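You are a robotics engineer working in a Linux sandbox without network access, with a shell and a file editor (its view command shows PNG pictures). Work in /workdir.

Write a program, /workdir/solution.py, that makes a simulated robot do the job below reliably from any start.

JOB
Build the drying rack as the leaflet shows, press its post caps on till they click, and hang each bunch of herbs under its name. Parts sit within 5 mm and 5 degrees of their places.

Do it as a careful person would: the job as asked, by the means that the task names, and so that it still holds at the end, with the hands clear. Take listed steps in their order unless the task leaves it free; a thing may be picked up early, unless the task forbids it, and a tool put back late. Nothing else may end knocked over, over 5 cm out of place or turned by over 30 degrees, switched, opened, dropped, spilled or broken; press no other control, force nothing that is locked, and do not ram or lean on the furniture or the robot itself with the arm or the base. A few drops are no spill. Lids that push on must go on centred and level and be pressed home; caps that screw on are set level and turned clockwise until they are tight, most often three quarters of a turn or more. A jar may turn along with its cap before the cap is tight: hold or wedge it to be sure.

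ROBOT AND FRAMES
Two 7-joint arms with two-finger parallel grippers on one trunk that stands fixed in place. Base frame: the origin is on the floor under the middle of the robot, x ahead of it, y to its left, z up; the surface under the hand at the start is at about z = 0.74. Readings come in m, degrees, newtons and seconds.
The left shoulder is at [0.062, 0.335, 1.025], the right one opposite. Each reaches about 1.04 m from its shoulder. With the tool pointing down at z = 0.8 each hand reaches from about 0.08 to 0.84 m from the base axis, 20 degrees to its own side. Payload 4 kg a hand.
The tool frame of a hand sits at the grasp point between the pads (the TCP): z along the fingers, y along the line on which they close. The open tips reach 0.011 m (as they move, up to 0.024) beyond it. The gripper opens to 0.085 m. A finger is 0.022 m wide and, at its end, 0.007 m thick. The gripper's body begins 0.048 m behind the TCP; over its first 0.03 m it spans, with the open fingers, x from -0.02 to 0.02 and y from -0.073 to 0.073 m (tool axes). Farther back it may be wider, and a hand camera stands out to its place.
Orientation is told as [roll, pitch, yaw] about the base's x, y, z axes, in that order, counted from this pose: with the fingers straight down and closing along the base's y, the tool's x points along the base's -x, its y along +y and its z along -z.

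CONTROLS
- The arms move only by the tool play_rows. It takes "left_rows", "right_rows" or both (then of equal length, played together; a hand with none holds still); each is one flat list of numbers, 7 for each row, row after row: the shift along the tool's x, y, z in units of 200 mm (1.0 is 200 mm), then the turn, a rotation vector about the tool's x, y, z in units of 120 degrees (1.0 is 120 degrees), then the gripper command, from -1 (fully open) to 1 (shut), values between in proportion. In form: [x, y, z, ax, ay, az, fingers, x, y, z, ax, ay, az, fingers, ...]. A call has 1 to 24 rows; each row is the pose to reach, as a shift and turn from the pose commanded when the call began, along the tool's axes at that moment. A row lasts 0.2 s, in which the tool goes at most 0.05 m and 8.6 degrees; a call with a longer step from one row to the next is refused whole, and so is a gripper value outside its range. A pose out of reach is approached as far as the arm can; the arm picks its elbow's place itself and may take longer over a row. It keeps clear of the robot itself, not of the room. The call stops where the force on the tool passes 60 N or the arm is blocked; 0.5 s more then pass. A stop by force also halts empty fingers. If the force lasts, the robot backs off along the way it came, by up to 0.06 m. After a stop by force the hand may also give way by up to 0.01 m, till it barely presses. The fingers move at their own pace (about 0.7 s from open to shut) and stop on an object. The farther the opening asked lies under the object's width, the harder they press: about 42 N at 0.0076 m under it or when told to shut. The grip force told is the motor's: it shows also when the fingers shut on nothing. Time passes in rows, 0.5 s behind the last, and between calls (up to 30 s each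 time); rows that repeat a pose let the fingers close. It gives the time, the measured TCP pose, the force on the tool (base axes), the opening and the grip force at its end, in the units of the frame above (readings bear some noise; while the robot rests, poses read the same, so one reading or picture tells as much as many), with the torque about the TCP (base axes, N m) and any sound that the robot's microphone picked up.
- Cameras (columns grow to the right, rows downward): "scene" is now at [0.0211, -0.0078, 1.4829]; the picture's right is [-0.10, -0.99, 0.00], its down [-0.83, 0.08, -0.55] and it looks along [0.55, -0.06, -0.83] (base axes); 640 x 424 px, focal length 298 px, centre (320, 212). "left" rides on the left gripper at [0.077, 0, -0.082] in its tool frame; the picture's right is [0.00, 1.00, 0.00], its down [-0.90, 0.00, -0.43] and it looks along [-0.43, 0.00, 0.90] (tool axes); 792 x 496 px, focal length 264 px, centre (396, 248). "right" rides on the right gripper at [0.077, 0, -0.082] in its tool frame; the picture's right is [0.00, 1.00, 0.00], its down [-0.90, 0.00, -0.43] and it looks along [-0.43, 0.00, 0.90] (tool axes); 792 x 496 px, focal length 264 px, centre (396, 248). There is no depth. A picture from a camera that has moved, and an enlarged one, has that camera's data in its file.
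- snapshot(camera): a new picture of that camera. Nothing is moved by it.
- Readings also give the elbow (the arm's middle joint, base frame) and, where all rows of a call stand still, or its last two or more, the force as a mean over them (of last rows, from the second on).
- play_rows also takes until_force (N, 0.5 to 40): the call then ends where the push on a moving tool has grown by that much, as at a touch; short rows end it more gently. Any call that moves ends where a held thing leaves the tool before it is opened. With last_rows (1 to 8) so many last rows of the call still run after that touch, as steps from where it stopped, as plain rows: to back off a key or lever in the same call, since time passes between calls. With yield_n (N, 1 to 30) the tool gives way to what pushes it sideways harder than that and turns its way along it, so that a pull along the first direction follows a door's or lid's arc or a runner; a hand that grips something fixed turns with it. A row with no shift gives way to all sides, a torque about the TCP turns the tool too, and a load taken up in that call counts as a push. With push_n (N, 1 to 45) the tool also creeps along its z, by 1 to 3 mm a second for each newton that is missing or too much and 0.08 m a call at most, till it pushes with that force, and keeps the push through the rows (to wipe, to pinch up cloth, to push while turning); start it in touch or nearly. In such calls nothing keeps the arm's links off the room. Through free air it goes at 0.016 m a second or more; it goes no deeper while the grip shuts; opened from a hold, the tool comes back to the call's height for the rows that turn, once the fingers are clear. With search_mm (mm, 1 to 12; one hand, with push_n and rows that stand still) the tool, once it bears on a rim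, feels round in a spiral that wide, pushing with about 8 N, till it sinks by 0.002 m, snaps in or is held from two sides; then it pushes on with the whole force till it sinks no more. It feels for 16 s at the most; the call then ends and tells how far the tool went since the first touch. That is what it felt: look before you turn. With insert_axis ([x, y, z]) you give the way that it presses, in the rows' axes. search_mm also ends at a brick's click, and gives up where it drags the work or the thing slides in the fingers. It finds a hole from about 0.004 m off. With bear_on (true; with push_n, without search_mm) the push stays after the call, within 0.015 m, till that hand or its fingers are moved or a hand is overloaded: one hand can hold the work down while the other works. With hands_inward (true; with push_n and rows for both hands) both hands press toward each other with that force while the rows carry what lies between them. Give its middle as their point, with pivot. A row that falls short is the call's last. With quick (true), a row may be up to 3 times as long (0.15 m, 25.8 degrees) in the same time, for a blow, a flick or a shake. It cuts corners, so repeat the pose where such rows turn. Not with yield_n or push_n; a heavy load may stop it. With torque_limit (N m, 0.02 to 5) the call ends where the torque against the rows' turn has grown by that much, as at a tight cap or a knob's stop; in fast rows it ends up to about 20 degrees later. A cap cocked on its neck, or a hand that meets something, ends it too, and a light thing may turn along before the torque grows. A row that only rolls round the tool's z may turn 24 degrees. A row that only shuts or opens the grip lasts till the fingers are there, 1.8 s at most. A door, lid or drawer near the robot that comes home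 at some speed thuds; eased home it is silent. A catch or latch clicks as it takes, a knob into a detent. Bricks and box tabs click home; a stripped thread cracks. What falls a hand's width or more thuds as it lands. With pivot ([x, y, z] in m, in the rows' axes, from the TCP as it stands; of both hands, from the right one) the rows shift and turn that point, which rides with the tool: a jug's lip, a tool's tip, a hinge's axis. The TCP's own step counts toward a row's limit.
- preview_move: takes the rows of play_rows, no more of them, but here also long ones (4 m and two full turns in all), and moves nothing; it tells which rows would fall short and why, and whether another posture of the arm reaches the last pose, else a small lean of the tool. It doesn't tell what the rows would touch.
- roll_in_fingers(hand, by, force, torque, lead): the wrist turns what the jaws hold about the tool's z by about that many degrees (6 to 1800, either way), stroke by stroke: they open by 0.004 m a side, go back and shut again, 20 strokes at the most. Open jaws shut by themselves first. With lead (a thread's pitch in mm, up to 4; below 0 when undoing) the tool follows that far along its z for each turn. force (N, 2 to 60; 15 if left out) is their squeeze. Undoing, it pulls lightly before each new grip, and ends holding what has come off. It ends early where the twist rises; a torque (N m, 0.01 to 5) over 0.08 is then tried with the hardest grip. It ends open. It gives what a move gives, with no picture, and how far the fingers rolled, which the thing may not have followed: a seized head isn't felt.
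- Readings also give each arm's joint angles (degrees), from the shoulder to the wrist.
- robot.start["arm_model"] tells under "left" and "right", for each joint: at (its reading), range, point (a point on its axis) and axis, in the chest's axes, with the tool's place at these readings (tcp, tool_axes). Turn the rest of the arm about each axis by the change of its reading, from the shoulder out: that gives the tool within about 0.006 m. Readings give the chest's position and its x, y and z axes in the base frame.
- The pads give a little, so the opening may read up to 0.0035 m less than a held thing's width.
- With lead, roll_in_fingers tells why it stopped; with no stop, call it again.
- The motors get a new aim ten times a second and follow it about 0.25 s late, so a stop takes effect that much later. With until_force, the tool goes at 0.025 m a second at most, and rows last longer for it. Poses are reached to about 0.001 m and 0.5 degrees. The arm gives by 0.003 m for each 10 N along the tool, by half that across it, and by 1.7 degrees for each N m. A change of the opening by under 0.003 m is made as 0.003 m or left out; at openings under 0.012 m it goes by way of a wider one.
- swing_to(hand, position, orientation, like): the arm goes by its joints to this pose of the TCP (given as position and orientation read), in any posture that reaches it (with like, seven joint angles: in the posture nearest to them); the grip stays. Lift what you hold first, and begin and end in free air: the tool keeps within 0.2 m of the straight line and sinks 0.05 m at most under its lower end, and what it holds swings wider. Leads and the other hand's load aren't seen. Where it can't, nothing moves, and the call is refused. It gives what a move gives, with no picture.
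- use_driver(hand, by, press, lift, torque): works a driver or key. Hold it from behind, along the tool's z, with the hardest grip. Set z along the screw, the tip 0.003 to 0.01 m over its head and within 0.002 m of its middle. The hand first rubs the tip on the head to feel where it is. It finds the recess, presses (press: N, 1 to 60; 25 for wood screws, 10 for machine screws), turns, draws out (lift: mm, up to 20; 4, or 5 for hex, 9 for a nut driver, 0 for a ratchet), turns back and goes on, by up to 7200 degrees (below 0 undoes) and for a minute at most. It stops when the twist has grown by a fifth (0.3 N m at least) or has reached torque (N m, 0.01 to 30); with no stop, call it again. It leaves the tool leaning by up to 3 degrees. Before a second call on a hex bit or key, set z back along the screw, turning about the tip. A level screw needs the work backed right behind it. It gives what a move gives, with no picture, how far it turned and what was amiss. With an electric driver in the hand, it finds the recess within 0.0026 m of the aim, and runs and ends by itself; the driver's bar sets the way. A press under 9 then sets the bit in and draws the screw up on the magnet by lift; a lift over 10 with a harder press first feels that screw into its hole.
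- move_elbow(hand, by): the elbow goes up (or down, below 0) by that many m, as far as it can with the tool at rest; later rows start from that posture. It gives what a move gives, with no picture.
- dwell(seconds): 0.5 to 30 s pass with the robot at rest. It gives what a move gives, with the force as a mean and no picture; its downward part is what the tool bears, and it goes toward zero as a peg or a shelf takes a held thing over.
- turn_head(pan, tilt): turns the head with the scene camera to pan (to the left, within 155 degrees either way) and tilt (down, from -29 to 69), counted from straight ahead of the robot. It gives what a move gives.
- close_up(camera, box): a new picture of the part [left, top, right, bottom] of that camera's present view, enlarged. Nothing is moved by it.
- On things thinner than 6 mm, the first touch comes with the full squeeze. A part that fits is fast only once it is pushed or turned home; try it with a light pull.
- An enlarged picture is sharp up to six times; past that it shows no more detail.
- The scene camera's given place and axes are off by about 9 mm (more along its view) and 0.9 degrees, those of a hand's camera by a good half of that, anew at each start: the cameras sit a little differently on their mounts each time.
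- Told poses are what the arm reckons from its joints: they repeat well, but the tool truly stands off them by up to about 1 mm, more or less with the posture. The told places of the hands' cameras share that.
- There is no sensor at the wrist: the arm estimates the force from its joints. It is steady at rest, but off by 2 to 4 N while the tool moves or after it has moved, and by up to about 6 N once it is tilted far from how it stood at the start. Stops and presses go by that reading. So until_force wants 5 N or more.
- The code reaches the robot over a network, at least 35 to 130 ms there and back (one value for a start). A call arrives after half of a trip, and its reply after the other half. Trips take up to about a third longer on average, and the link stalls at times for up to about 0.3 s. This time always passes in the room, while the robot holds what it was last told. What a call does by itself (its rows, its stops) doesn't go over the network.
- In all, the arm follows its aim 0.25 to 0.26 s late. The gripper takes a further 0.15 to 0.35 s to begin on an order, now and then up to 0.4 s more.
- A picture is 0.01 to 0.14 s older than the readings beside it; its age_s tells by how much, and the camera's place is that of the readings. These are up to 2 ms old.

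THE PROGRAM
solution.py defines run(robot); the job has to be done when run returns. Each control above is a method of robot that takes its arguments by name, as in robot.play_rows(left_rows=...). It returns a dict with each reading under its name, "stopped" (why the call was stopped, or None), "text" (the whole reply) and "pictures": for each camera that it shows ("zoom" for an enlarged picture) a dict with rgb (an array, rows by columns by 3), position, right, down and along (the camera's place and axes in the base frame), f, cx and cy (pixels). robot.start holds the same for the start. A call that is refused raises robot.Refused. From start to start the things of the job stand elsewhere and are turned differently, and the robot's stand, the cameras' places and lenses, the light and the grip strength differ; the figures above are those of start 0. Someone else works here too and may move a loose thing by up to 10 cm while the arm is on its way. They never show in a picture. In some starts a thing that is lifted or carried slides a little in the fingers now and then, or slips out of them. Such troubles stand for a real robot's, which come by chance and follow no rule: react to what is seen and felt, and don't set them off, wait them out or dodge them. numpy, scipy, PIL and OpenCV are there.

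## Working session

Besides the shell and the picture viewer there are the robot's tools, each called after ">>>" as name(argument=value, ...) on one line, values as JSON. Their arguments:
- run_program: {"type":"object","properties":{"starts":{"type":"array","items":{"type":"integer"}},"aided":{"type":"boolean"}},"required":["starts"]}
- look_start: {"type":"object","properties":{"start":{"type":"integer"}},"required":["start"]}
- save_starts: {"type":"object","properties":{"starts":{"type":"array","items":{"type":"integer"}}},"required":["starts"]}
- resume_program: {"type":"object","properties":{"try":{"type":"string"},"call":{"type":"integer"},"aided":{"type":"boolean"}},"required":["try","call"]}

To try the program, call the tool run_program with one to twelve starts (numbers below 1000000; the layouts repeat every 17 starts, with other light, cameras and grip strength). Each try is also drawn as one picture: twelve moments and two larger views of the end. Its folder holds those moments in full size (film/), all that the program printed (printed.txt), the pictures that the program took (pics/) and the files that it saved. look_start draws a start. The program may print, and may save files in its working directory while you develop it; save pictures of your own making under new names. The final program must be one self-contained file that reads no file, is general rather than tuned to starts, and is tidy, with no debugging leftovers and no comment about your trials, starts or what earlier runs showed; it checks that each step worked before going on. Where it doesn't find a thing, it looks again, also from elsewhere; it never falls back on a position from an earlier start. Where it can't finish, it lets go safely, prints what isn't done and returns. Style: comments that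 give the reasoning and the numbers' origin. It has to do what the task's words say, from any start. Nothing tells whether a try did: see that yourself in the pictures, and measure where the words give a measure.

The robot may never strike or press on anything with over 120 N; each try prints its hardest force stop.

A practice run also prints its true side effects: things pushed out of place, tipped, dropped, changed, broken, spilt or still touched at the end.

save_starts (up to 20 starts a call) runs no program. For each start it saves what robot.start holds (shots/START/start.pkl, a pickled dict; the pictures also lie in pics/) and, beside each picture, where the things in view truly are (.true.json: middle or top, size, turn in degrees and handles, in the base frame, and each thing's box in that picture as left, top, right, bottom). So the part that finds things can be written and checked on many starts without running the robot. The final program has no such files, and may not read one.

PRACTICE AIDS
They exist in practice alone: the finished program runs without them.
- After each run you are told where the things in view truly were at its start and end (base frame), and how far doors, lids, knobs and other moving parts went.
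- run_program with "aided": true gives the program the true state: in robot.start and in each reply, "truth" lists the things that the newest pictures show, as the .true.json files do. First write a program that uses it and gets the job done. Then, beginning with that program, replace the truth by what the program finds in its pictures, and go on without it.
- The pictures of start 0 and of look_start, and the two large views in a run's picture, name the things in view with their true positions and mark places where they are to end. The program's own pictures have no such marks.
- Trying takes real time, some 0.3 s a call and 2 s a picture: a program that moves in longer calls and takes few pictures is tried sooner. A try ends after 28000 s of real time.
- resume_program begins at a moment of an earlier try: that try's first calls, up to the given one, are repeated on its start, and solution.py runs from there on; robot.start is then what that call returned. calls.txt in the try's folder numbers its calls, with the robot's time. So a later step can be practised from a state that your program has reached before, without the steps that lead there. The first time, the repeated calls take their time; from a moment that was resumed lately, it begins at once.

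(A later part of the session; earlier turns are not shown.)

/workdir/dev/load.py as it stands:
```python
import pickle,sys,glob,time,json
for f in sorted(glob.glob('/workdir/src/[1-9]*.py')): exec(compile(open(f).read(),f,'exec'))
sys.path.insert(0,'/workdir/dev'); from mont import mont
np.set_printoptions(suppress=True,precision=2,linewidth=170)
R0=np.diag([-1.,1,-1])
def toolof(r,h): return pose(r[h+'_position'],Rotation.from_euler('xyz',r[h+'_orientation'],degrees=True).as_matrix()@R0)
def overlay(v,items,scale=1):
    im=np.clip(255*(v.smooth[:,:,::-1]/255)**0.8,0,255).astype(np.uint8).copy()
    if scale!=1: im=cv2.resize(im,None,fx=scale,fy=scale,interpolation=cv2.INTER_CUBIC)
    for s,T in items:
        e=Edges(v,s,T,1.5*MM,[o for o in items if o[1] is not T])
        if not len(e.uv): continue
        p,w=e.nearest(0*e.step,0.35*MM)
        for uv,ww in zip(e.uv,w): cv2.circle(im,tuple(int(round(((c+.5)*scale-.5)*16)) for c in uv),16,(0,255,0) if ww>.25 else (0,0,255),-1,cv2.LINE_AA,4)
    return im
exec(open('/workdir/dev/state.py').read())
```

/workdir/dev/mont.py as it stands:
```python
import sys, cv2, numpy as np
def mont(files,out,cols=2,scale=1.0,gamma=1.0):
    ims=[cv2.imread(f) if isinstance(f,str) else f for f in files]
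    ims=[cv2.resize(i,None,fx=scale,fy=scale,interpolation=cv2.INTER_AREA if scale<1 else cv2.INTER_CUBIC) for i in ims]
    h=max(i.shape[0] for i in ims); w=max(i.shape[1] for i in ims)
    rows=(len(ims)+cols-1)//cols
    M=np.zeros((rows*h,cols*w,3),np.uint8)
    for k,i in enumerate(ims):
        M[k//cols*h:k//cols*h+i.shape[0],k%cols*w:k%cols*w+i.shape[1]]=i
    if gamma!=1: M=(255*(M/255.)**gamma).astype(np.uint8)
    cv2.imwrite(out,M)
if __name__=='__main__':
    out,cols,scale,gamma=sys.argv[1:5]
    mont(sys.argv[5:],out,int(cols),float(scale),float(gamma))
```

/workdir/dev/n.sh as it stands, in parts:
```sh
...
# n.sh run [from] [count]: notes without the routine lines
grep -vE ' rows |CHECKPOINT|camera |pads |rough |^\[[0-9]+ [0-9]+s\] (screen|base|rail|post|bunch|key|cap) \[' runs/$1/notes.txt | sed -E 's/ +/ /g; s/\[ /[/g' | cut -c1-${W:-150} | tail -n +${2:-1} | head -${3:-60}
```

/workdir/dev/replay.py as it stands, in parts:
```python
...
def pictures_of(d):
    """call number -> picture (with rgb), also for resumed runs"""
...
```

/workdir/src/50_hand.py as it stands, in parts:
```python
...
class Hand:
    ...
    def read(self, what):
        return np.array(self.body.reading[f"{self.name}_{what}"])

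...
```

```bash
cd /workdir; for s in 0 1 7 9; do echo == $s; grep -E 'TROUBLE|holds|fill |aside|REPLY|REFUSED|groped' runs/017_start$s/notes.txt | sed -E 's/ +/ /g; s/\[ /[/g' | cut -c1-130; done
```

```text
== 0
[18 46s] aside rail 1 4.41 [0.49 -0.06 0.75]
[37 89s] aside bunch 6 4.84 [0.53 -0.24 0.75]
[51 114s] fill the left post right 2.28 [0.41 -0.05 0.75]
[82 163s] holds the left post 0.93 0.69 [0.47 0.23 -0.49 0.15 -0.13 -0.77]
[82 163s] fill the right post right 3.19 [0.35 -0.06 0.75]
[120 251s] holds the right post 0.93 0.6 [0.39 -0.09 -0.18 0.2 -0.14 -0.12]
[120 251s] fill the lower left key right 1.34 [0.61 -0.46 0.75]
[150 308s] holds the lower left key 0.84 0.85 [-0.02 -1.33 -0.38 2.16 0.82 -0.24]
[150 308s] fill the lower right key right 2.55 [0.47 -0.48 0.75]
[189 376s] holds the lower right key 0.89 0.86 [0.61 -1.12 0.16 1.71 1.33 -1.09]
[189 376s] fill the lower screen left 2.06 [0.65 0.33 0.75]
[227 446s] holds the lower screen 0.87 0.76 [0.66 -0.88 -1.3 0.21 0.16 0.15]
[227 446s] fill the upper left key right 3.16 [0.47 -0.58 0.75]
[266 540s] holds the upper left key 0.81 0.98 [0.28 -0.91 -0.94 1.19 -0.19 -0.01]
[266 540s] fill the upper right key left 5.91 [0.39 -0.48 0.75]
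[301 635s] holds the upper right key 0.8 0.95 [-0.4 -0.94 -0.87 1.16 1.61 0.78]
[301 635s] fill the upper screen right 2.28 [0.54 0.17 0.75]
[313 665s] TROUBLE the screen is not where it lay
[318 680s] fill the upper screen right 2.19 [0.54 0.17 0.75]
[330 704s] TROUBLE the screen is not where it lay
[334 716s] fill the upper screen right 2.19 [0.54 0.17 0.75]
[345 740s] TROUBLE the screen is not where it lay
[349 752s] fill the upper screen right 2.18 [0.54 0.17 0.75]
[360 775s] TROUBLE the screen is not where it lay
[364 788s] fill the upper screen right 2.18 [0.54 0.17 0.75]
[375 811s] TROUBLE the screen is not where it lay
[379 823s] fill the upper screen right 2.19 [0.54 0.18 0.75]
[390 847s] TROUBLE the screen is not where it lay
[394 859s] fill the upper screen right 2.19 [0.54 0.18 0.75]
[405 883s] TROUBLE the screen is not where it lay
[409 895s] fill the upper screen right 2.19 [0.54 0.18 0.75]
[420 919s] TROUBLE the screen is not where it lay
== 1
[18 48s] fill the left post left 3.48 [0.34 -0.03 0.75]
[58 114s] holds the left post 0.96 0.6 [0.03 0.02 -0.45 0.08 0.1 -0. ]
[58 114s] fill the right post right 4.39 [0.28 -0.06 0.75]
[96 175s] holds the right post 0.87 0.69 [-0.32 -0.04 -0.89 0.09 -0.14 -0.13]
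[96 175s] fill the lower left key right 1.45 [0.53 -0.5 0.74]
[107 202s] TROUBLE the fingers missed the key
[107 202s] fill the lower left key right 1.07 [0.65 -0.47 0.74]
[134 246s] holds the lower left key 0.87 0.84 [0.1 -1.26 0.14 1.97 0.93 -0.53]
[134 246s] fill the lower right key right 2.96 [0.6 -0.58 0.74]
[166 310s] holds the lower right key 0.96 0.85 [-0.24 -1.35 0.45 1.95 1.07 -0.05]
[166 310s] fill the lower screen right 1.81 [0.42 0.19 0.75]
[220 394s] holds the lower screen 0.86 0.57 [0.05 0.86 -0.94 0.35 -0.26 0.13]
[220 394s] fill the upper left key right 2.39 [0.34 -0.52 0.74]
[258 466s] holds the upper left key 0.86 0.98 [-0.1 -1.23 0.94 1.93 0.11 -0.98]
[258 466s] fill the upper right key right 4.08 [0.53 -0.51 0.74]
[262 475s] TROUBLE the key is not where it lay
[265 481s] fill the upper right key right 1.24 [0.45 -0.46 0.74]
[293 525s] holds the upper right key 0.95 0.99 [-0.41 -1.01 -0.59 2.17 0.93 0.12]
[293 525s] fill the upper screen left 1.87 [0.45 0.35 0.75]
[344 606s] holds the upper screen 0.81 0.81 [-0.5 -1.26 -1.18 -0.23 0.24 -0.03]
[344 606s] fill the rail right 1.65 [0.42 -0.05 0.75]
[375 664s] holds the rail 0.79 0.65 [-0.4 0.4 -0.2 0.32 0.07 0.14]
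[375 664s] fill the left cap left 1.79 [0.6 0.49 0.75]
[468 867s] TROUBLE the left cap won't go home
[552 1049s] TROUBLE the left cap won't go home
[552 1049s] aside cap 1 2.75 [0.51 0.48 0.75]
[559 1067s] fill the left cap left 1.14 [0.51 0.48 0.75]
[649 1256s] TROUBLE the left cap won't go home
[732 1438s] TROUBLE the left cap won't go home
[732 1438s] aside cap 1 2.8 [0.51 0.48 0.75]
[740 1460s] fill the left cap left 1.24 [0.51 0.48 0.75]
[816 1596s] TROUBLE the rack is not where it stood
[902 1817s] TROUBLE the left cap won't go home
== 7
[45 108s] aside bunch 7 4.91 [0.5 -0.41 0.75]
[60 137s] fill the left post right 2.31 [0.49 -0.02 0.75]
[68 150s] aside rail 18 5.65 [0.59 0.51 0.75]
[98 203s] holds the left post 0.93 0.72 [0.64 -0.04 -0.61 0.17 -0.15 -1.39]
[98 203s] fill the right post right 2.42 [0.45 -0.01 0.75]
[131 261s] holds the right post 0.96 0.67 [-0.11 0.29 -0.82 0.22 -0.2 0.94]
[131 261s] fill the lower left key right 1.82 [0.64 -0.44 0.75]
[163 320s] holds the lower left key 0.83 0.84 [0.09 -0.82 -0.88 1.93 1.01 -0.34]
[163 320s] fill the lower right key right 2.03 [0.46 -0.46 0.75]
[192 370s] holds the lower right key 0.91 0.87 [-0.2 -1.53 0.59 2.16 1.44 0.25]
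[192 370s] fill the lower screen left 2.93 [0.62 0.38 0.75]
[234 443s] holds the lower screen 0.77 0.74 [-0.18 1.38 -0.85 0.13 -0.04 0.06]
[234 443s] fill the upper left key right 2.63 [0.53 -0.48 0.75]
[267 534s] holds the upper left key 0.85 0.97 [0.16 -1.18 -0.68 0.87 -0.72 -0.16]
[267 534s] aside key 1 3.26 [0.5 -0.53 0.75]
[282 562s] fill the upper right key right 1.3 [0.5 -0.53 0.75]
[310 606s] holds the upper right key 0.85 0.99 [0.16 -1.39 1.21 1.98 1.59 -1.1 ]
[310 606s] aside screen 1 4.02 [0.56 0.22 0.75]
[321 630s] TROUBLE the screen is not where it lay
[324 633s] aside screen 1 3.72 [0.56 0.22 0.75]
[333 647s] TROUBLE the screen is not where it lay
[336 651s] aside screen 1 3.73 [0.56 0.22 0.75]
[345 665s] TROUBLE the screen is not where it lay
[348 669s] aside screen 1 3.73 [0.56 0.22 0.75]
[357 683s] TROUBLE the screen is not where it lay
[360 687s] aside screen 1 3.73 [0.56 0.22 0.75]
[369 701s] TROUBLE the screen is not where it lay
[372 705s] aside screen 1 3.73 [0.56 0.22 0.75]
[381 718s] TROUBLE the screen is not where it lay
[384 722s] aside screen 1 3.74 [0.56 0.22 0.75]
[393 737s] TROUBLE the screen is not where it lay
[396 741s] aside screen 1 3.74 [0.56 0.22 0.75]
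[405 755s] TROUBLE the screen is not where it lay
== 9
[27 71s] REPLY stopped in row 6 (left hand): the held thing left the tool; the commanded pose is now the measured one
[27 71s] TROUBLE the rail slipped out of the left hand
[55 131s] fill the left post right 2.6 [0.39 0.01 0.75]
[65 151s] aside rail 1 4.53 [0.48 0.01 0.75]
[100 208s] holds the left post 0.83 0.67 [0.14 0.18 -0.63 0.25 0.34 -0.63]
[100 208s] fill the right post left 3.57 [0.34 0.03 0.75]
[142 272s] holds the right post 0.93 0.69 [0.24 0.13 -0.86 0.01 0.11 0.19]
[142 272s] fill the lower left key right 1.5 [0.52 -0.45 0.75]
[152 294s] TROUBLE the key is not where it lay
[155 299s] fill the lower left key right 1.32 [0.37 -0.48 0.75]
[187 376s] holds the lower left key 0.83 0.89 [0.38 -1.01 -0.74 2.02 0.29 -0.42]
[187 376s] fill the lower right key right 1.2 [0.52 -0.45 0.75]
[197 395s] TROUBLE the key is not where it lay
[200 400s] fill the lower right key right 1.2 [0.52 -0.45 0.75]
[209 415s] TROUBLE the key is not where it lay
[212 420s] fill the lower right key right 1.2 [0.52 -0.45 0.75]
[221 435s] TROUBLE the key is not where it lay
[224 440s] fill the lower right key right 1.21 [0.52 -0.45 0.75]
[233 454s] TROUBLE the key is not where it lay
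[236 459s] fill the lower right key right 1.21 [0.52 -0.45 0.75]
[245 474s] TROUBLE the key is not where it lay
[248 479s] fill the lower right key right 1.23 [0.52 -0.45 0.75]
[257 494s] TROUBLE the key is not where it lay
```

```bash
cd /workdir; f() { awk -v a=$2 -v b=$3 '{n=substr($1,2)+0} n>=a && n<=b' runs/$1/notes.txt | grep -vE ' rows |CHECKPOINT' | sed -E 's/ +/ /g; s/\[ /[/g' | cut -c1-${4:-150}; }; declare -f f > dev/f.sh; f 017_start0 301 331; echo; f 017_start7 310 334; echo; f 017_start9 142 155;  f 017_start9 187 210; echo; f 017_start1 96 107; f 017_start1 258 263; echo; f 017_start1 375 425
```

```text
[301 635s] holds the upper right key 0.8 0.95 [-0.4 -0.94 -0.87 1.16 1.61 0.78]
[301 635s] fill the upper screen right 2.28 [0.54 0.17 0.75]
[307 656s] confirm screen 0.95 [1.3 0.81 -0.42 0.03 -0.03 -0.08]
[310 662s] took screen 8.1 41.1 [-0.3 0.5 0. ]
[311 662s] confirm screen 0.0 [-0.32 0.29 -0.31 -0.08 0. 0.17]
[313 665s] TROUBLE the screen is not where it lay
[318 680s] screen [0.79]
[318 680s] fill the upper screen right 2.19 [0.54 0.17 0.75]
[323 694s] confirm screen 0.89 [0.69 0.73 -0.3 -0.02 0.05 -0.04]
[327 701s] took screen 8.1 41.9 [1.6 0.4 -1. ]
[328 701s] confirm screen 0.0 [-0.43 1.15 -0.1 -0.09 0.02 0.14]
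[330 704s] TROUBLE the screen is not where it lay

[310 606s] holds the upper right key 0.85 0.99 [0.16 -1.39 1.21 1.98 1.59 -1.1 ]
[310 606s] aside screen 1 4.02 [0.56 0.22 0.75]
[315 621s] confirm screen 0.95 [-0.03 0.13 -0.16 0. -0.08 0.07]
[318 626s] took screen 7.9 45.1 [-1.9 -0.5 0.4]
[319 626s] confirm screen 0.0 [0.01 -0.18 -0.15 0.02 -0.09 -0. ]
[321 630s] TROUBLE the screen is not where it lay
[324 633s] screen [0.81]
[324 633s] aside screen 1 3.72 [0.56 0.22 0.75]
[327 638s] confirm screen 0.89 [-0.16 0.28 0.02 -0.02 -0.07 0.01]
[330 644s] took screen 7.9 44.6 [-1.5 -1.4 0.7]
[331 644s] confirm screen 0.0 [0.01 -0.36 -0.16 0.02 -0.06 -0.09]
[333 647s] TROUBLE the screen is not where it lay

[142 272s] holds the right post 0.93 0.69 [0.24 0.13 -0.86 0.01 0.11 0.19]
[142 272s] fill the lower left key right 1.5 [0.52 -0.45 0.75]
[146 284s] confirm key 0.54 [-0.16 3.42 -0.11 -0.05 0.01 0.53]
[149 290s] took key 20.2 42.9 [-0.1 1. 1. ]
[150 290s] confirm key 0.4 [-0.48 0.19 0.17 -0.05 0. -0.28]
[152 294s] TROUBLE the key is not where it lay
[155 299s] key [0.96 0.47 0.39]
[155 299s] fill the lower left key right 1.32 [0.37 -0.48 0.75]
[187 376s] holds the lower left key 0.83 0.89 [0.38 -1.01 -0.74 2.02 0.29 -0.42]
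[187 376s] fill the lower right key right 1.2 [0.52 -0.45 0.75]
[191 386s] confirm key 0.54 [-0.93 1.14 -0.57 -0.04 0.01 0.28]
[194 392s] took key 20.2 42.9 [0.2 2.3 0.2]
[195 392s] confirm key 0.4 [-0.13 0.8 -0.04 -0.07 0.01 -0.32]
[197 395s] TROUBLE the key is not where it lay
[200 400s] key [0.94 0.39 0.39]
[200 400s] fill the lower right key right 1.2 [0.52 -0.45 0.75]
[203 405s] confirm key 0.54 [-1.4 1.16 -0.65 -0.05 0.01 0.16]
[206 412s] took key 20.2 42.6 [0.1 1.8 0.3]
[207 412s] confirm key 0.37 [0.04 0.24 0.06 -0.07 -0. -0.45]
[209 415s] TROUBLE the key is not where it lay

[96 175s] holds the right post 0.87 0.69 [-0.32 -0.04 -0.89 0.09 -0.14 -0.13]
[96 175s] fill the lower left key right 1.45 [0.53 -0.5 0.74]
[102 193s] confirm key 0.74 [0.22 2. -0.14 -0.08 0.01 -0.55]
[105 199s] took key 11.9 0.1 [-0.9 3. 0.8]
[107 202s] TROUBLE the fingers missed the key
[107 202s] fill the lower left key right 1.07 [0.65 -0.47 0.74]
[258 466s] holds the upper left key 0.86 0.98 [-0.1 -1.23 0.94 1.93 0.11 -0.98]
[258 466s] fill the upper right key right 4.08 [0.53 -0.51 0.74]
[262 475s] confirm key 0.0 [-1. 0.01 0. 0. 0. -1.03]
[262 475s] TROUBLE the key is not where it lay

[375 664s] holds the rail 0.79 0.65 [-0.4 0.4 -0.2 0.32 0.07 0.14]
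[375 664s] fill the left cap left 1.79 [0.6 0.49 0.75]
[380 679s] confirm cap 0.9 [-0.59 0.18 -0.46 -0. 1.79 -0. ]
[383 686s] took cap 21.5 30.4 [1.7 1.4 0.4]
[384 686s] confirm cap 0.81 [0.96 0.21 0.62 0. -0.31 -0. ]
[388 699s] watch 32 [-0.93 0.37 -0.02]
[389 699s] rack 0 0.68 333 [-1.02 1.23 0.46 0.06 -0.02 0.18]
[389 699s] rack 0.02 0.69 333 [-1.02 1.23 0.46 0.06 -0.02 0.18]
[389 699s] rack 0.12 0.68 333 [-1. 1.22 0.47 0.06 -0.02 0.17]
[391 699s] measure 2 0.72 0.72 368 [0.11 0.19 0.41 0.11 4.49 -0.2 ] [1.51 0.88 1.3 -0.05 0. -0.1 ] [-0.9 0.5 -0.45]
[395 733s] measure 2 0.73 0.82 434 [0.12 0.04 -0.16 0.1 0.1 -0.15] [-0.07 -0.13 0.23 0.01 0.06 0.05] [-0.83 0.7 -0.54]
[395 733s] aim 12.0 [-0.46 0.46 0.3 ]
[397 738s] pushed 5.0 4.95 [-0.7 0.2 -0.4]
[399 738s] measure 2 0.82 0.85 450 [0.21 0.05 -0.84 -0.05 -4.07 0.11] [-0.12 -0.4 -0.01 0. 0.04 0.08] [-0.52 0.58 -0.74]
[399 738s] reach 7.0 5.22 [-0.43 -0.32 -5.22]
[400 743s] press 2.36 [-0.2 1.4 2.3] False
[401 746s] press 2.45 [-0.4 1.2 3.6] False
[402 749s] press 2.33 [0.1 1.3 3.1] False
[403 752s] press 2.23 [0.3 1. 2.4] False
[404 754s] press 2.4 [0.9 0.6 4. ] False
[405 758s] press 2.12 [-0.2 0.8 2.7] False
[406 760s] press 2.03 [0.4 1.5 3.9] False
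[408 760s] measure 2 0.86 0.87 440 [-0.04 0.05 -0.31 0. 0.52 -0.05] [0.07 0.32 -0.15 0.03 -0.01 -0.02] [-0.35 0.59 -0.85]
[408 760s] clicked 1.86
[411 764s] measure 2 0.82 0.81 425 [-0.05 -0. -0.04 0.11 -0.1 -0.13] [-0.12 -0.26 0. -0.01 -0.01 0.02] [-0.33 0.56 -0.94]
[415 768s] measure 2 0.85 0.83 425 [-0.1 0.02 0.15 0.11 -0.08 -0.14] [0.1 0.14 0.43 -0.01 0. -0.01] [-0.45 0.88 -0.93]
[415 768s] aim 12.0 [-0.41 -0.07 -0.57]
[417 773s] pushed 5.0 4.79 [-1.2 0.6 -0.2]
[419 773s] measure 2 0.78 0.86 443 [0.11 -0.02 -0.09 0.04 0.13 -0.05] [0.29 -0.42 -0.27 0.01 0.01 0.02] [-0.32 0.65 -1.08]
[419 773s] reach 7.0 4.17 [0.15 -0.12 -4.17]
[420 777s] press 2.12 [-0.7 0.6 1.5] False
[421 780s] press 2.13 [-0.3 1.6 2.1] False
[422 782s] press 2.02 [-1.2 2.3 3.7] False
[423 786s] press 1.75 [-1.7 0.4 4.1] False
[424 788s] press 1.8 [0.2 2.5 1.8] False
[425 791s] press 1.8 [0.4 1.1 1.8] False
```

```bash
cd /workdir; cat > dev/pic.py <<'E'
"""pic.py out scale cols run:call ... : montage of the pictures taken at these calls"""
exec(open('/workdir/dev/replay.py').read())
fs=[]
for a in sys.argv[4:]:
    d,c=a.split(':'); P=pictures_of('/workdir/runs/'+d)
    for k in c.split(','): fs.append(P[int(k)]['file'])
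os.system(f'python3 /workdir/dev/mont.py {sys.argv[1]} {sys.argv[3]} {sys.argv[2]} 0.8 '+' '.join(fs))
E
python3 dev/pic.py /tmp/a.png 0.55 3 017_start1:102,262 017_start9:146,150 017_start0:307,311
```

```text
(no output)
```

View /tmp/a.png

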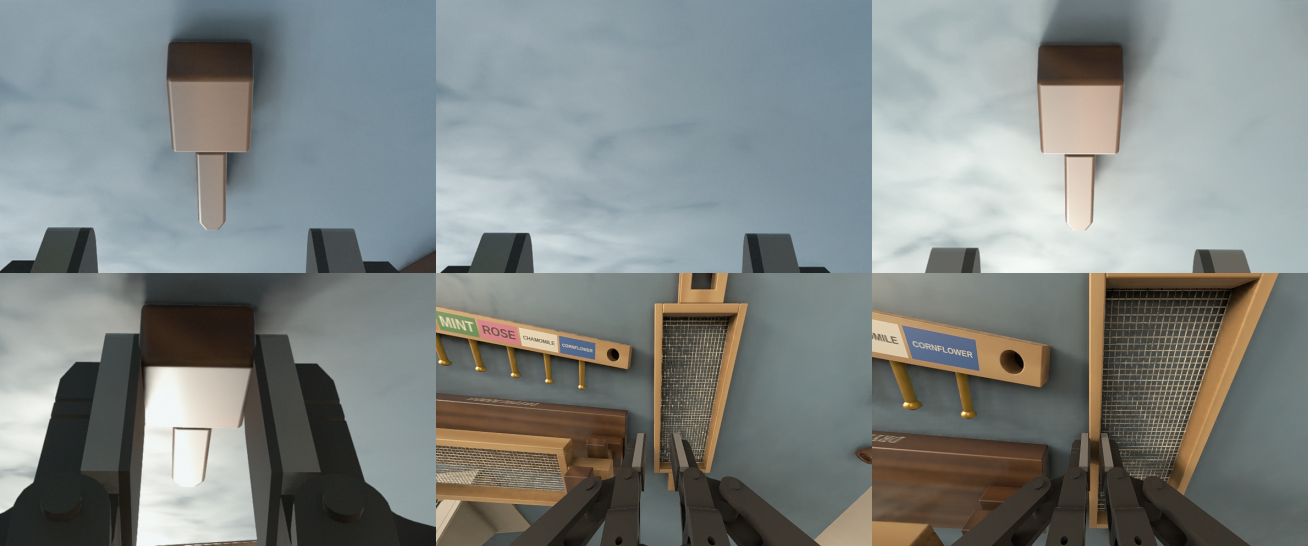

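```bash
cd /workdir; python3 dev/mont.py /tmp/a.png 1 0.8 1 runs/017_start1/fit_0391.jpg runs/017_start1/fit_0408.jpg; . dev/f.sh; f 017_start1 790 820 | grep -v press; f 017_start9 18 56; grep -h "rack 0" runs/017*/notes.txt | awk '{print $4,$5,$6}' | tr '\n' ';'
```

```text
[792 1552s] measure 2 0.74 0.8 364 [0.13 -0.06 0.02 -0.05 -0.23 -0.1 ] [-0.61 -1.08 -0.28 0.02 0. 0.33] [0.14 0.63 -0.06]
[795 1554s] measure 2 0.69 0.81 360 [0.03 0.06 -0.04 -0.05 0.07 -0.07] [0.09 -0.04 -0.06 -0.02 0. 0.06] [0.09 0.69 -0.05]
[795 1554s] aim 12.0 [-0.47 0.52 -0.18]
[798 1560s] pushed 5.0 5.05 [-1.7 1.4 1.7]
[800 1560s] measure 2 0.69 0.82 289 [-0.25 -0. 0.11 -0.07 -0.04 0.04] [-0.22 -0.06 0.1 0.01 0.08 -0.11] [-0.02 0.55 -0.09]
[800 1560s] reach 7.0 4.48 [-0.25 -0.03 -4.48]
[809 1582s] measure 2 0.69 0.77 266 [0.08 0.02 -0.15 -0.03 0.09 -0.06] [1.66 0.61 0.16 0.06 0.05 -0.11] [-0.03 0.37 -0.12]
[809 1582s] clicked 1.23
[812 1586s] measure 2 0.71 0.19 370 [-0.28 -0.06 -0.31 0.21 -0.57 -0.22] [-2.16 -0.74 0.72 -0.05 -0.27 0.7 ] [-0.04 0.36 -0.08]
[816 1596s] rack 0 0.65 715 [-0.09 -0.77 -1.58 -0.06 -0.3 0.26]
[816 1596s] rack 0.02 0.66 714 [-0.07 -0.77 -1.59 -0.06 -0.3 0.26]
[816 1596s] rack 0.12 0.66 714 [-0.07 -0.77 -1.59 -0.06 -0.3 0.26]
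[816 1596s] TROUBLE the rack is not where it stood
[18 52s] lettering 0.95
[18 52s] path 17 [0.65 0.01] -83.0 ['rail']
[22 63s] confirm rail 0.9 [-0.15 -0.78 -0.29 0. -0.11 0.01]
[25 70s] took rail 24.1 42.3 [0.1 4.1 2.9]
[26 70s] confirm rail 0.91 [-0.14 -0.82 -0.34 0.05 0.06 0.17]
[27 71s] REPLY stopped in row 6 (left hand): the held thing left the tool; the commanded pose is now the measured one
[27 71s] TROUBLE the rail slipped out of the left hand
[30 75s] rail [0.8 0.79 0.79]
[30 75s] path 17 [0.65 0.01] -83.0 ['rail']
[33 80s] confirm rail 0.91 [0.08 0.11 -0.13 -0. -0.16 -0.05]
[36 86s] took rail 24.1 42.5 [1.4 3. 0.7]
[37 86s] confirm rail 0.9 [-0.25 -0.78 -0.3 0.03 0.04 0.13]
[38 89s] path 17 [0.65 0.01] -83.0 []
[42 101s] confirm base 0.89 [0.56 0.1 2.05 -0. -0.25 -0. ]
[45 107s] took base 43.9 42.8 [-2. 1.2 2.4]
[46 107s] confirm base 0.92 [0.01 -0.32 0.32 -0.01 -0.06 -0.04]
[55 131s] rack 0 0.84 199 [-1.25 3.81 0.87 0.53 0.25 0.69]
[55 131s] fill the left post right 2.6 [0.39 0.01 0.75]
[55 131s] swing right 2 [29. 32.4 -27.2 96.5 54.6 46.9 93.2] to [32.46 30.71 10.87 123.1 -71.9 34.05 127.94] 0.11
0 0.78 175;0 0.71 207;0.02 0.71 207;0.12 0.71 207;0 0.72 368;0 0.7 188;0.02 0.79 186;0 0.91 251;0 0.62 529;0.02 0.63 529;0.12 0.63 529;0 0.59 517;0.02 0.59 517;0.12 0.59 517;0 0.84 188;0 0.79 261;0 0.75 337;0 0.86 189;0 0.92 371;0 0.75 496;0 0.77 337;0 0.76 504;0 0.75 533;0 0.68 333;0.02 0.69 333;0.12 0.68 333;0 0.68 326;0.02 0.68 327;0.12 0.67 327;0 0.67 325;0.02 0.68 325;0.12 0.67 325;0 0.71 411;0.02 0.71 411;0.12 0.71 411;0 0.73 693;0 0.65 715;0.02 0.66 714;0.12 0.66 714;0 0.67 361;0.02 0.68 361;0.12 0.68 361;0 0.86 198;0 0.82 167;0 0.74 230;0 0.77 377;0 0.78 195;0 0.88 250;0 0.68 522;0.02 0.68 522;0.12 0.68 522;0 0.73 298;0 0.84 199;0 0.81 187;0 0.74 251;0 0.62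 324;0.02 0.61 324;0.12 0.61 324;
```

View /tmp/a.png

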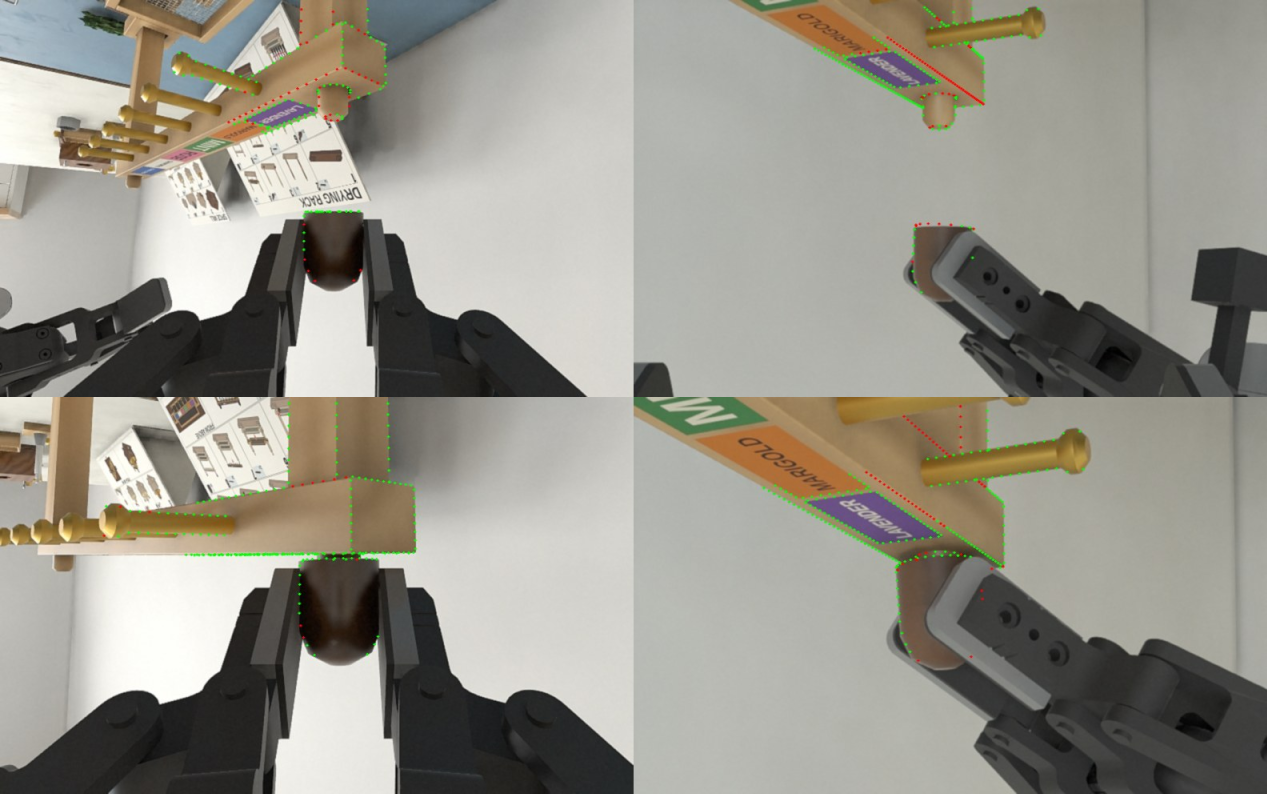

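```bash
cd /workdir; python3 dev/mont.py /tmp/a.png 1 0.7 1 runs/017_start1/fit_0809.jpg runs/017_start1/fit_0812.jpg; . dev/f.sh; f 017_start1 166 220 130; f 017_start1 344 375 130
```

```text
[166 310s] holds the lower right key 0.96 0.85 [-0.24 -1.35 0.45 1.95 1.07 -0.05]
[166 310s] fill the lower screen right 1.81 [0.42 0.19 0.75]
[170 319s] confirm screen 0.9 [-1.62 -0.68 -0.18 -0.02 -0.04 0.04]
[173 325s] took screen 7.9 31.1 [-0.8 1.6 -1.8]
[174 325s] confirm screen 0.97 [-0.08 0.06 0.06 0.01 -0.05 -0.18]
[178 343s] watch 58 [0.49 0.75 -0.43]
[179 343s] rack 0 0.92 371 [-1.43 -0.22 3.84 0.62 0.35 0.13]
[181 343s] measure 2 0.78 0.76 84 [-0.43 0.22 -0.1 0.23 0.24 0.07] [-0.78 -1.2 -2.01 -0.13 -0.19 -0.23] [-1.81 -0.09 -0.87]
[188 351s] measure 2 0.8 0.79 61 [0.04 0.09 0.16 -0. -0.01 -0.03] [0.12 0. -0.36 -0.02 -0.07 -0.08] [-1.7 0.01 -0.89]
[188 351s] aim 12.0 [0.71 0.02 -0.65 -0.96 0.26 0.6 ]
[195 357s] measure 2 0.8 0.85 48 [-0.01 -0.06 -0.15 0.05 -0.01 0.04] [0.01 -0.22 0.26 -0.01 0.02 0.12] [-1.79 -0.03 -0.92]
[195 357s] aim 4.0 [-0.83 0.76 1.31 0.5 0.57 -0.07]
[202 364s] measure 2 0.79 0.84 49 [0. 0.06 0.1 -0.01 0.01 -0.03] [-0.02 0.12 0.19 0.01 -0.01 -0.01] [-1.68 -0.01 -0.94]
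[202 364s] aim 4.0 [-0.56 0.5 -1.09 0.67 0.32 0.29]
[209 378s] pushed 168.0 168.72 [2.9 -1.9 -2.9]
[211 378s] measure 2 0.75 0.61 46 [0.05 -0. 0.03 -0.07 -0.05 -0.01] [0.07 -0.1 -0.14 -0. 0.04 -0.15] [-1.69 0.14 -1.05]
[211 378s] reach 170.0 168.49 [0.73 -0. -168.49 -0.95 0.23 -167.44]
[214 389s] pushed -2.0 -1.45 [0.9 -1.5 -0.4]
[216 389s] measure 2 0.82 0.6 43 [0.27 -0.25 0.54 -0.82 -0.31 0.05] [0.09 0.05 0.48 -0. -0.02 -0.03] [-1.4 0.19 -1.07]
[216 389s] reach 0.0 -0.41 [0.4 -0.29 1.42 -0.76 -0.13 0.41]
[220 394s] holds the lower screen 0.86 0.57 [0.05 0.86 -0.94 0.35 -0.26 0.13]
[220 394s] fill the upper left key right 2.39 [0.34 -0.52 0.74]
[344 606s] holds the upper screen 0.81 0.81 [-0.5 -1.26 -1.18 -0.23 0.24 -0.03]
[344 606s] fill the rail right 1.65 [0.42 -0.05 0.75]
[349 621s] confirm rail 0.87 [0.35 -0.92 -0.14 -0. -0.13 -0.05]
[352 628s] took rail 24.1 30.6 [1.8 -0.7 -3. ]
[353 628s] confirm rail 0.86 [-0.03 0.02 0.3 0.05 0.04 -0. ]
[358 643s] watch 59 [-0.13 0.95 -0.29]
[359 643s] rack 0 0.75 533 [0.76 0.93 -0.19 -0.06 0.04 -0.02]
[361 643s] measure 2 0.78 0.73 84 [0.04 -0. 0.05 -0.1 -0.11 0.01] [0.08 -1.99 -1.25 0.04 -0.06 -0.11] [-0.07 -1.59 -1.06]
[364 647s] measure 2 0.77 0.81 84 [-0.02 0.02 -0.01 0.14 0.01 -0.05] [0.23 0.07 -0.13 0.01 -0.03 -0.03] [-0.36 -1.65 -1. ]
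[364 647s] aim 12.0 [0.4 -0.23 -0.1 -0.56 -0.09 -0.51]
[366 653s] pushed 17.0 17.29 [2. 0.6 -1.8]
[368 653s] measure 2 0.82 0.92 52 [0. -0.01 -0.04 0.05 0.01 -0.02] [-0.21 -0.08 0.02 0.02 0.03 -0.05] [-0.25 -1.46 -0.97]
[368 653s] reach 19.0 17.32 [0.38 0.2 -16.69 -0.88 0.38 -17.32]
[369 658s] pushed -2.0 -1.21 [1.2 -0.4 1.4]
[371 658s] measure 2 0.8 0.69 48 [0. 0.01 -0.07 0.06 -0.04 -0.03] [-0.24 0.01 0.27 -0.01 -0.02 0.09] [-0.2 -1.58 -0.83]
[371 658s] reach 0.0 -0.09 [0.01 -0.33 0.09 -0.88 -0.2 0.41]
[375 664s] holds the rail 0.79 0.65 [-0.4 0.4 -0.2 0.32 0.07 0.14]
[375 664s] fill the left cap left 1.79 [0.6 0.49 0.75]
```

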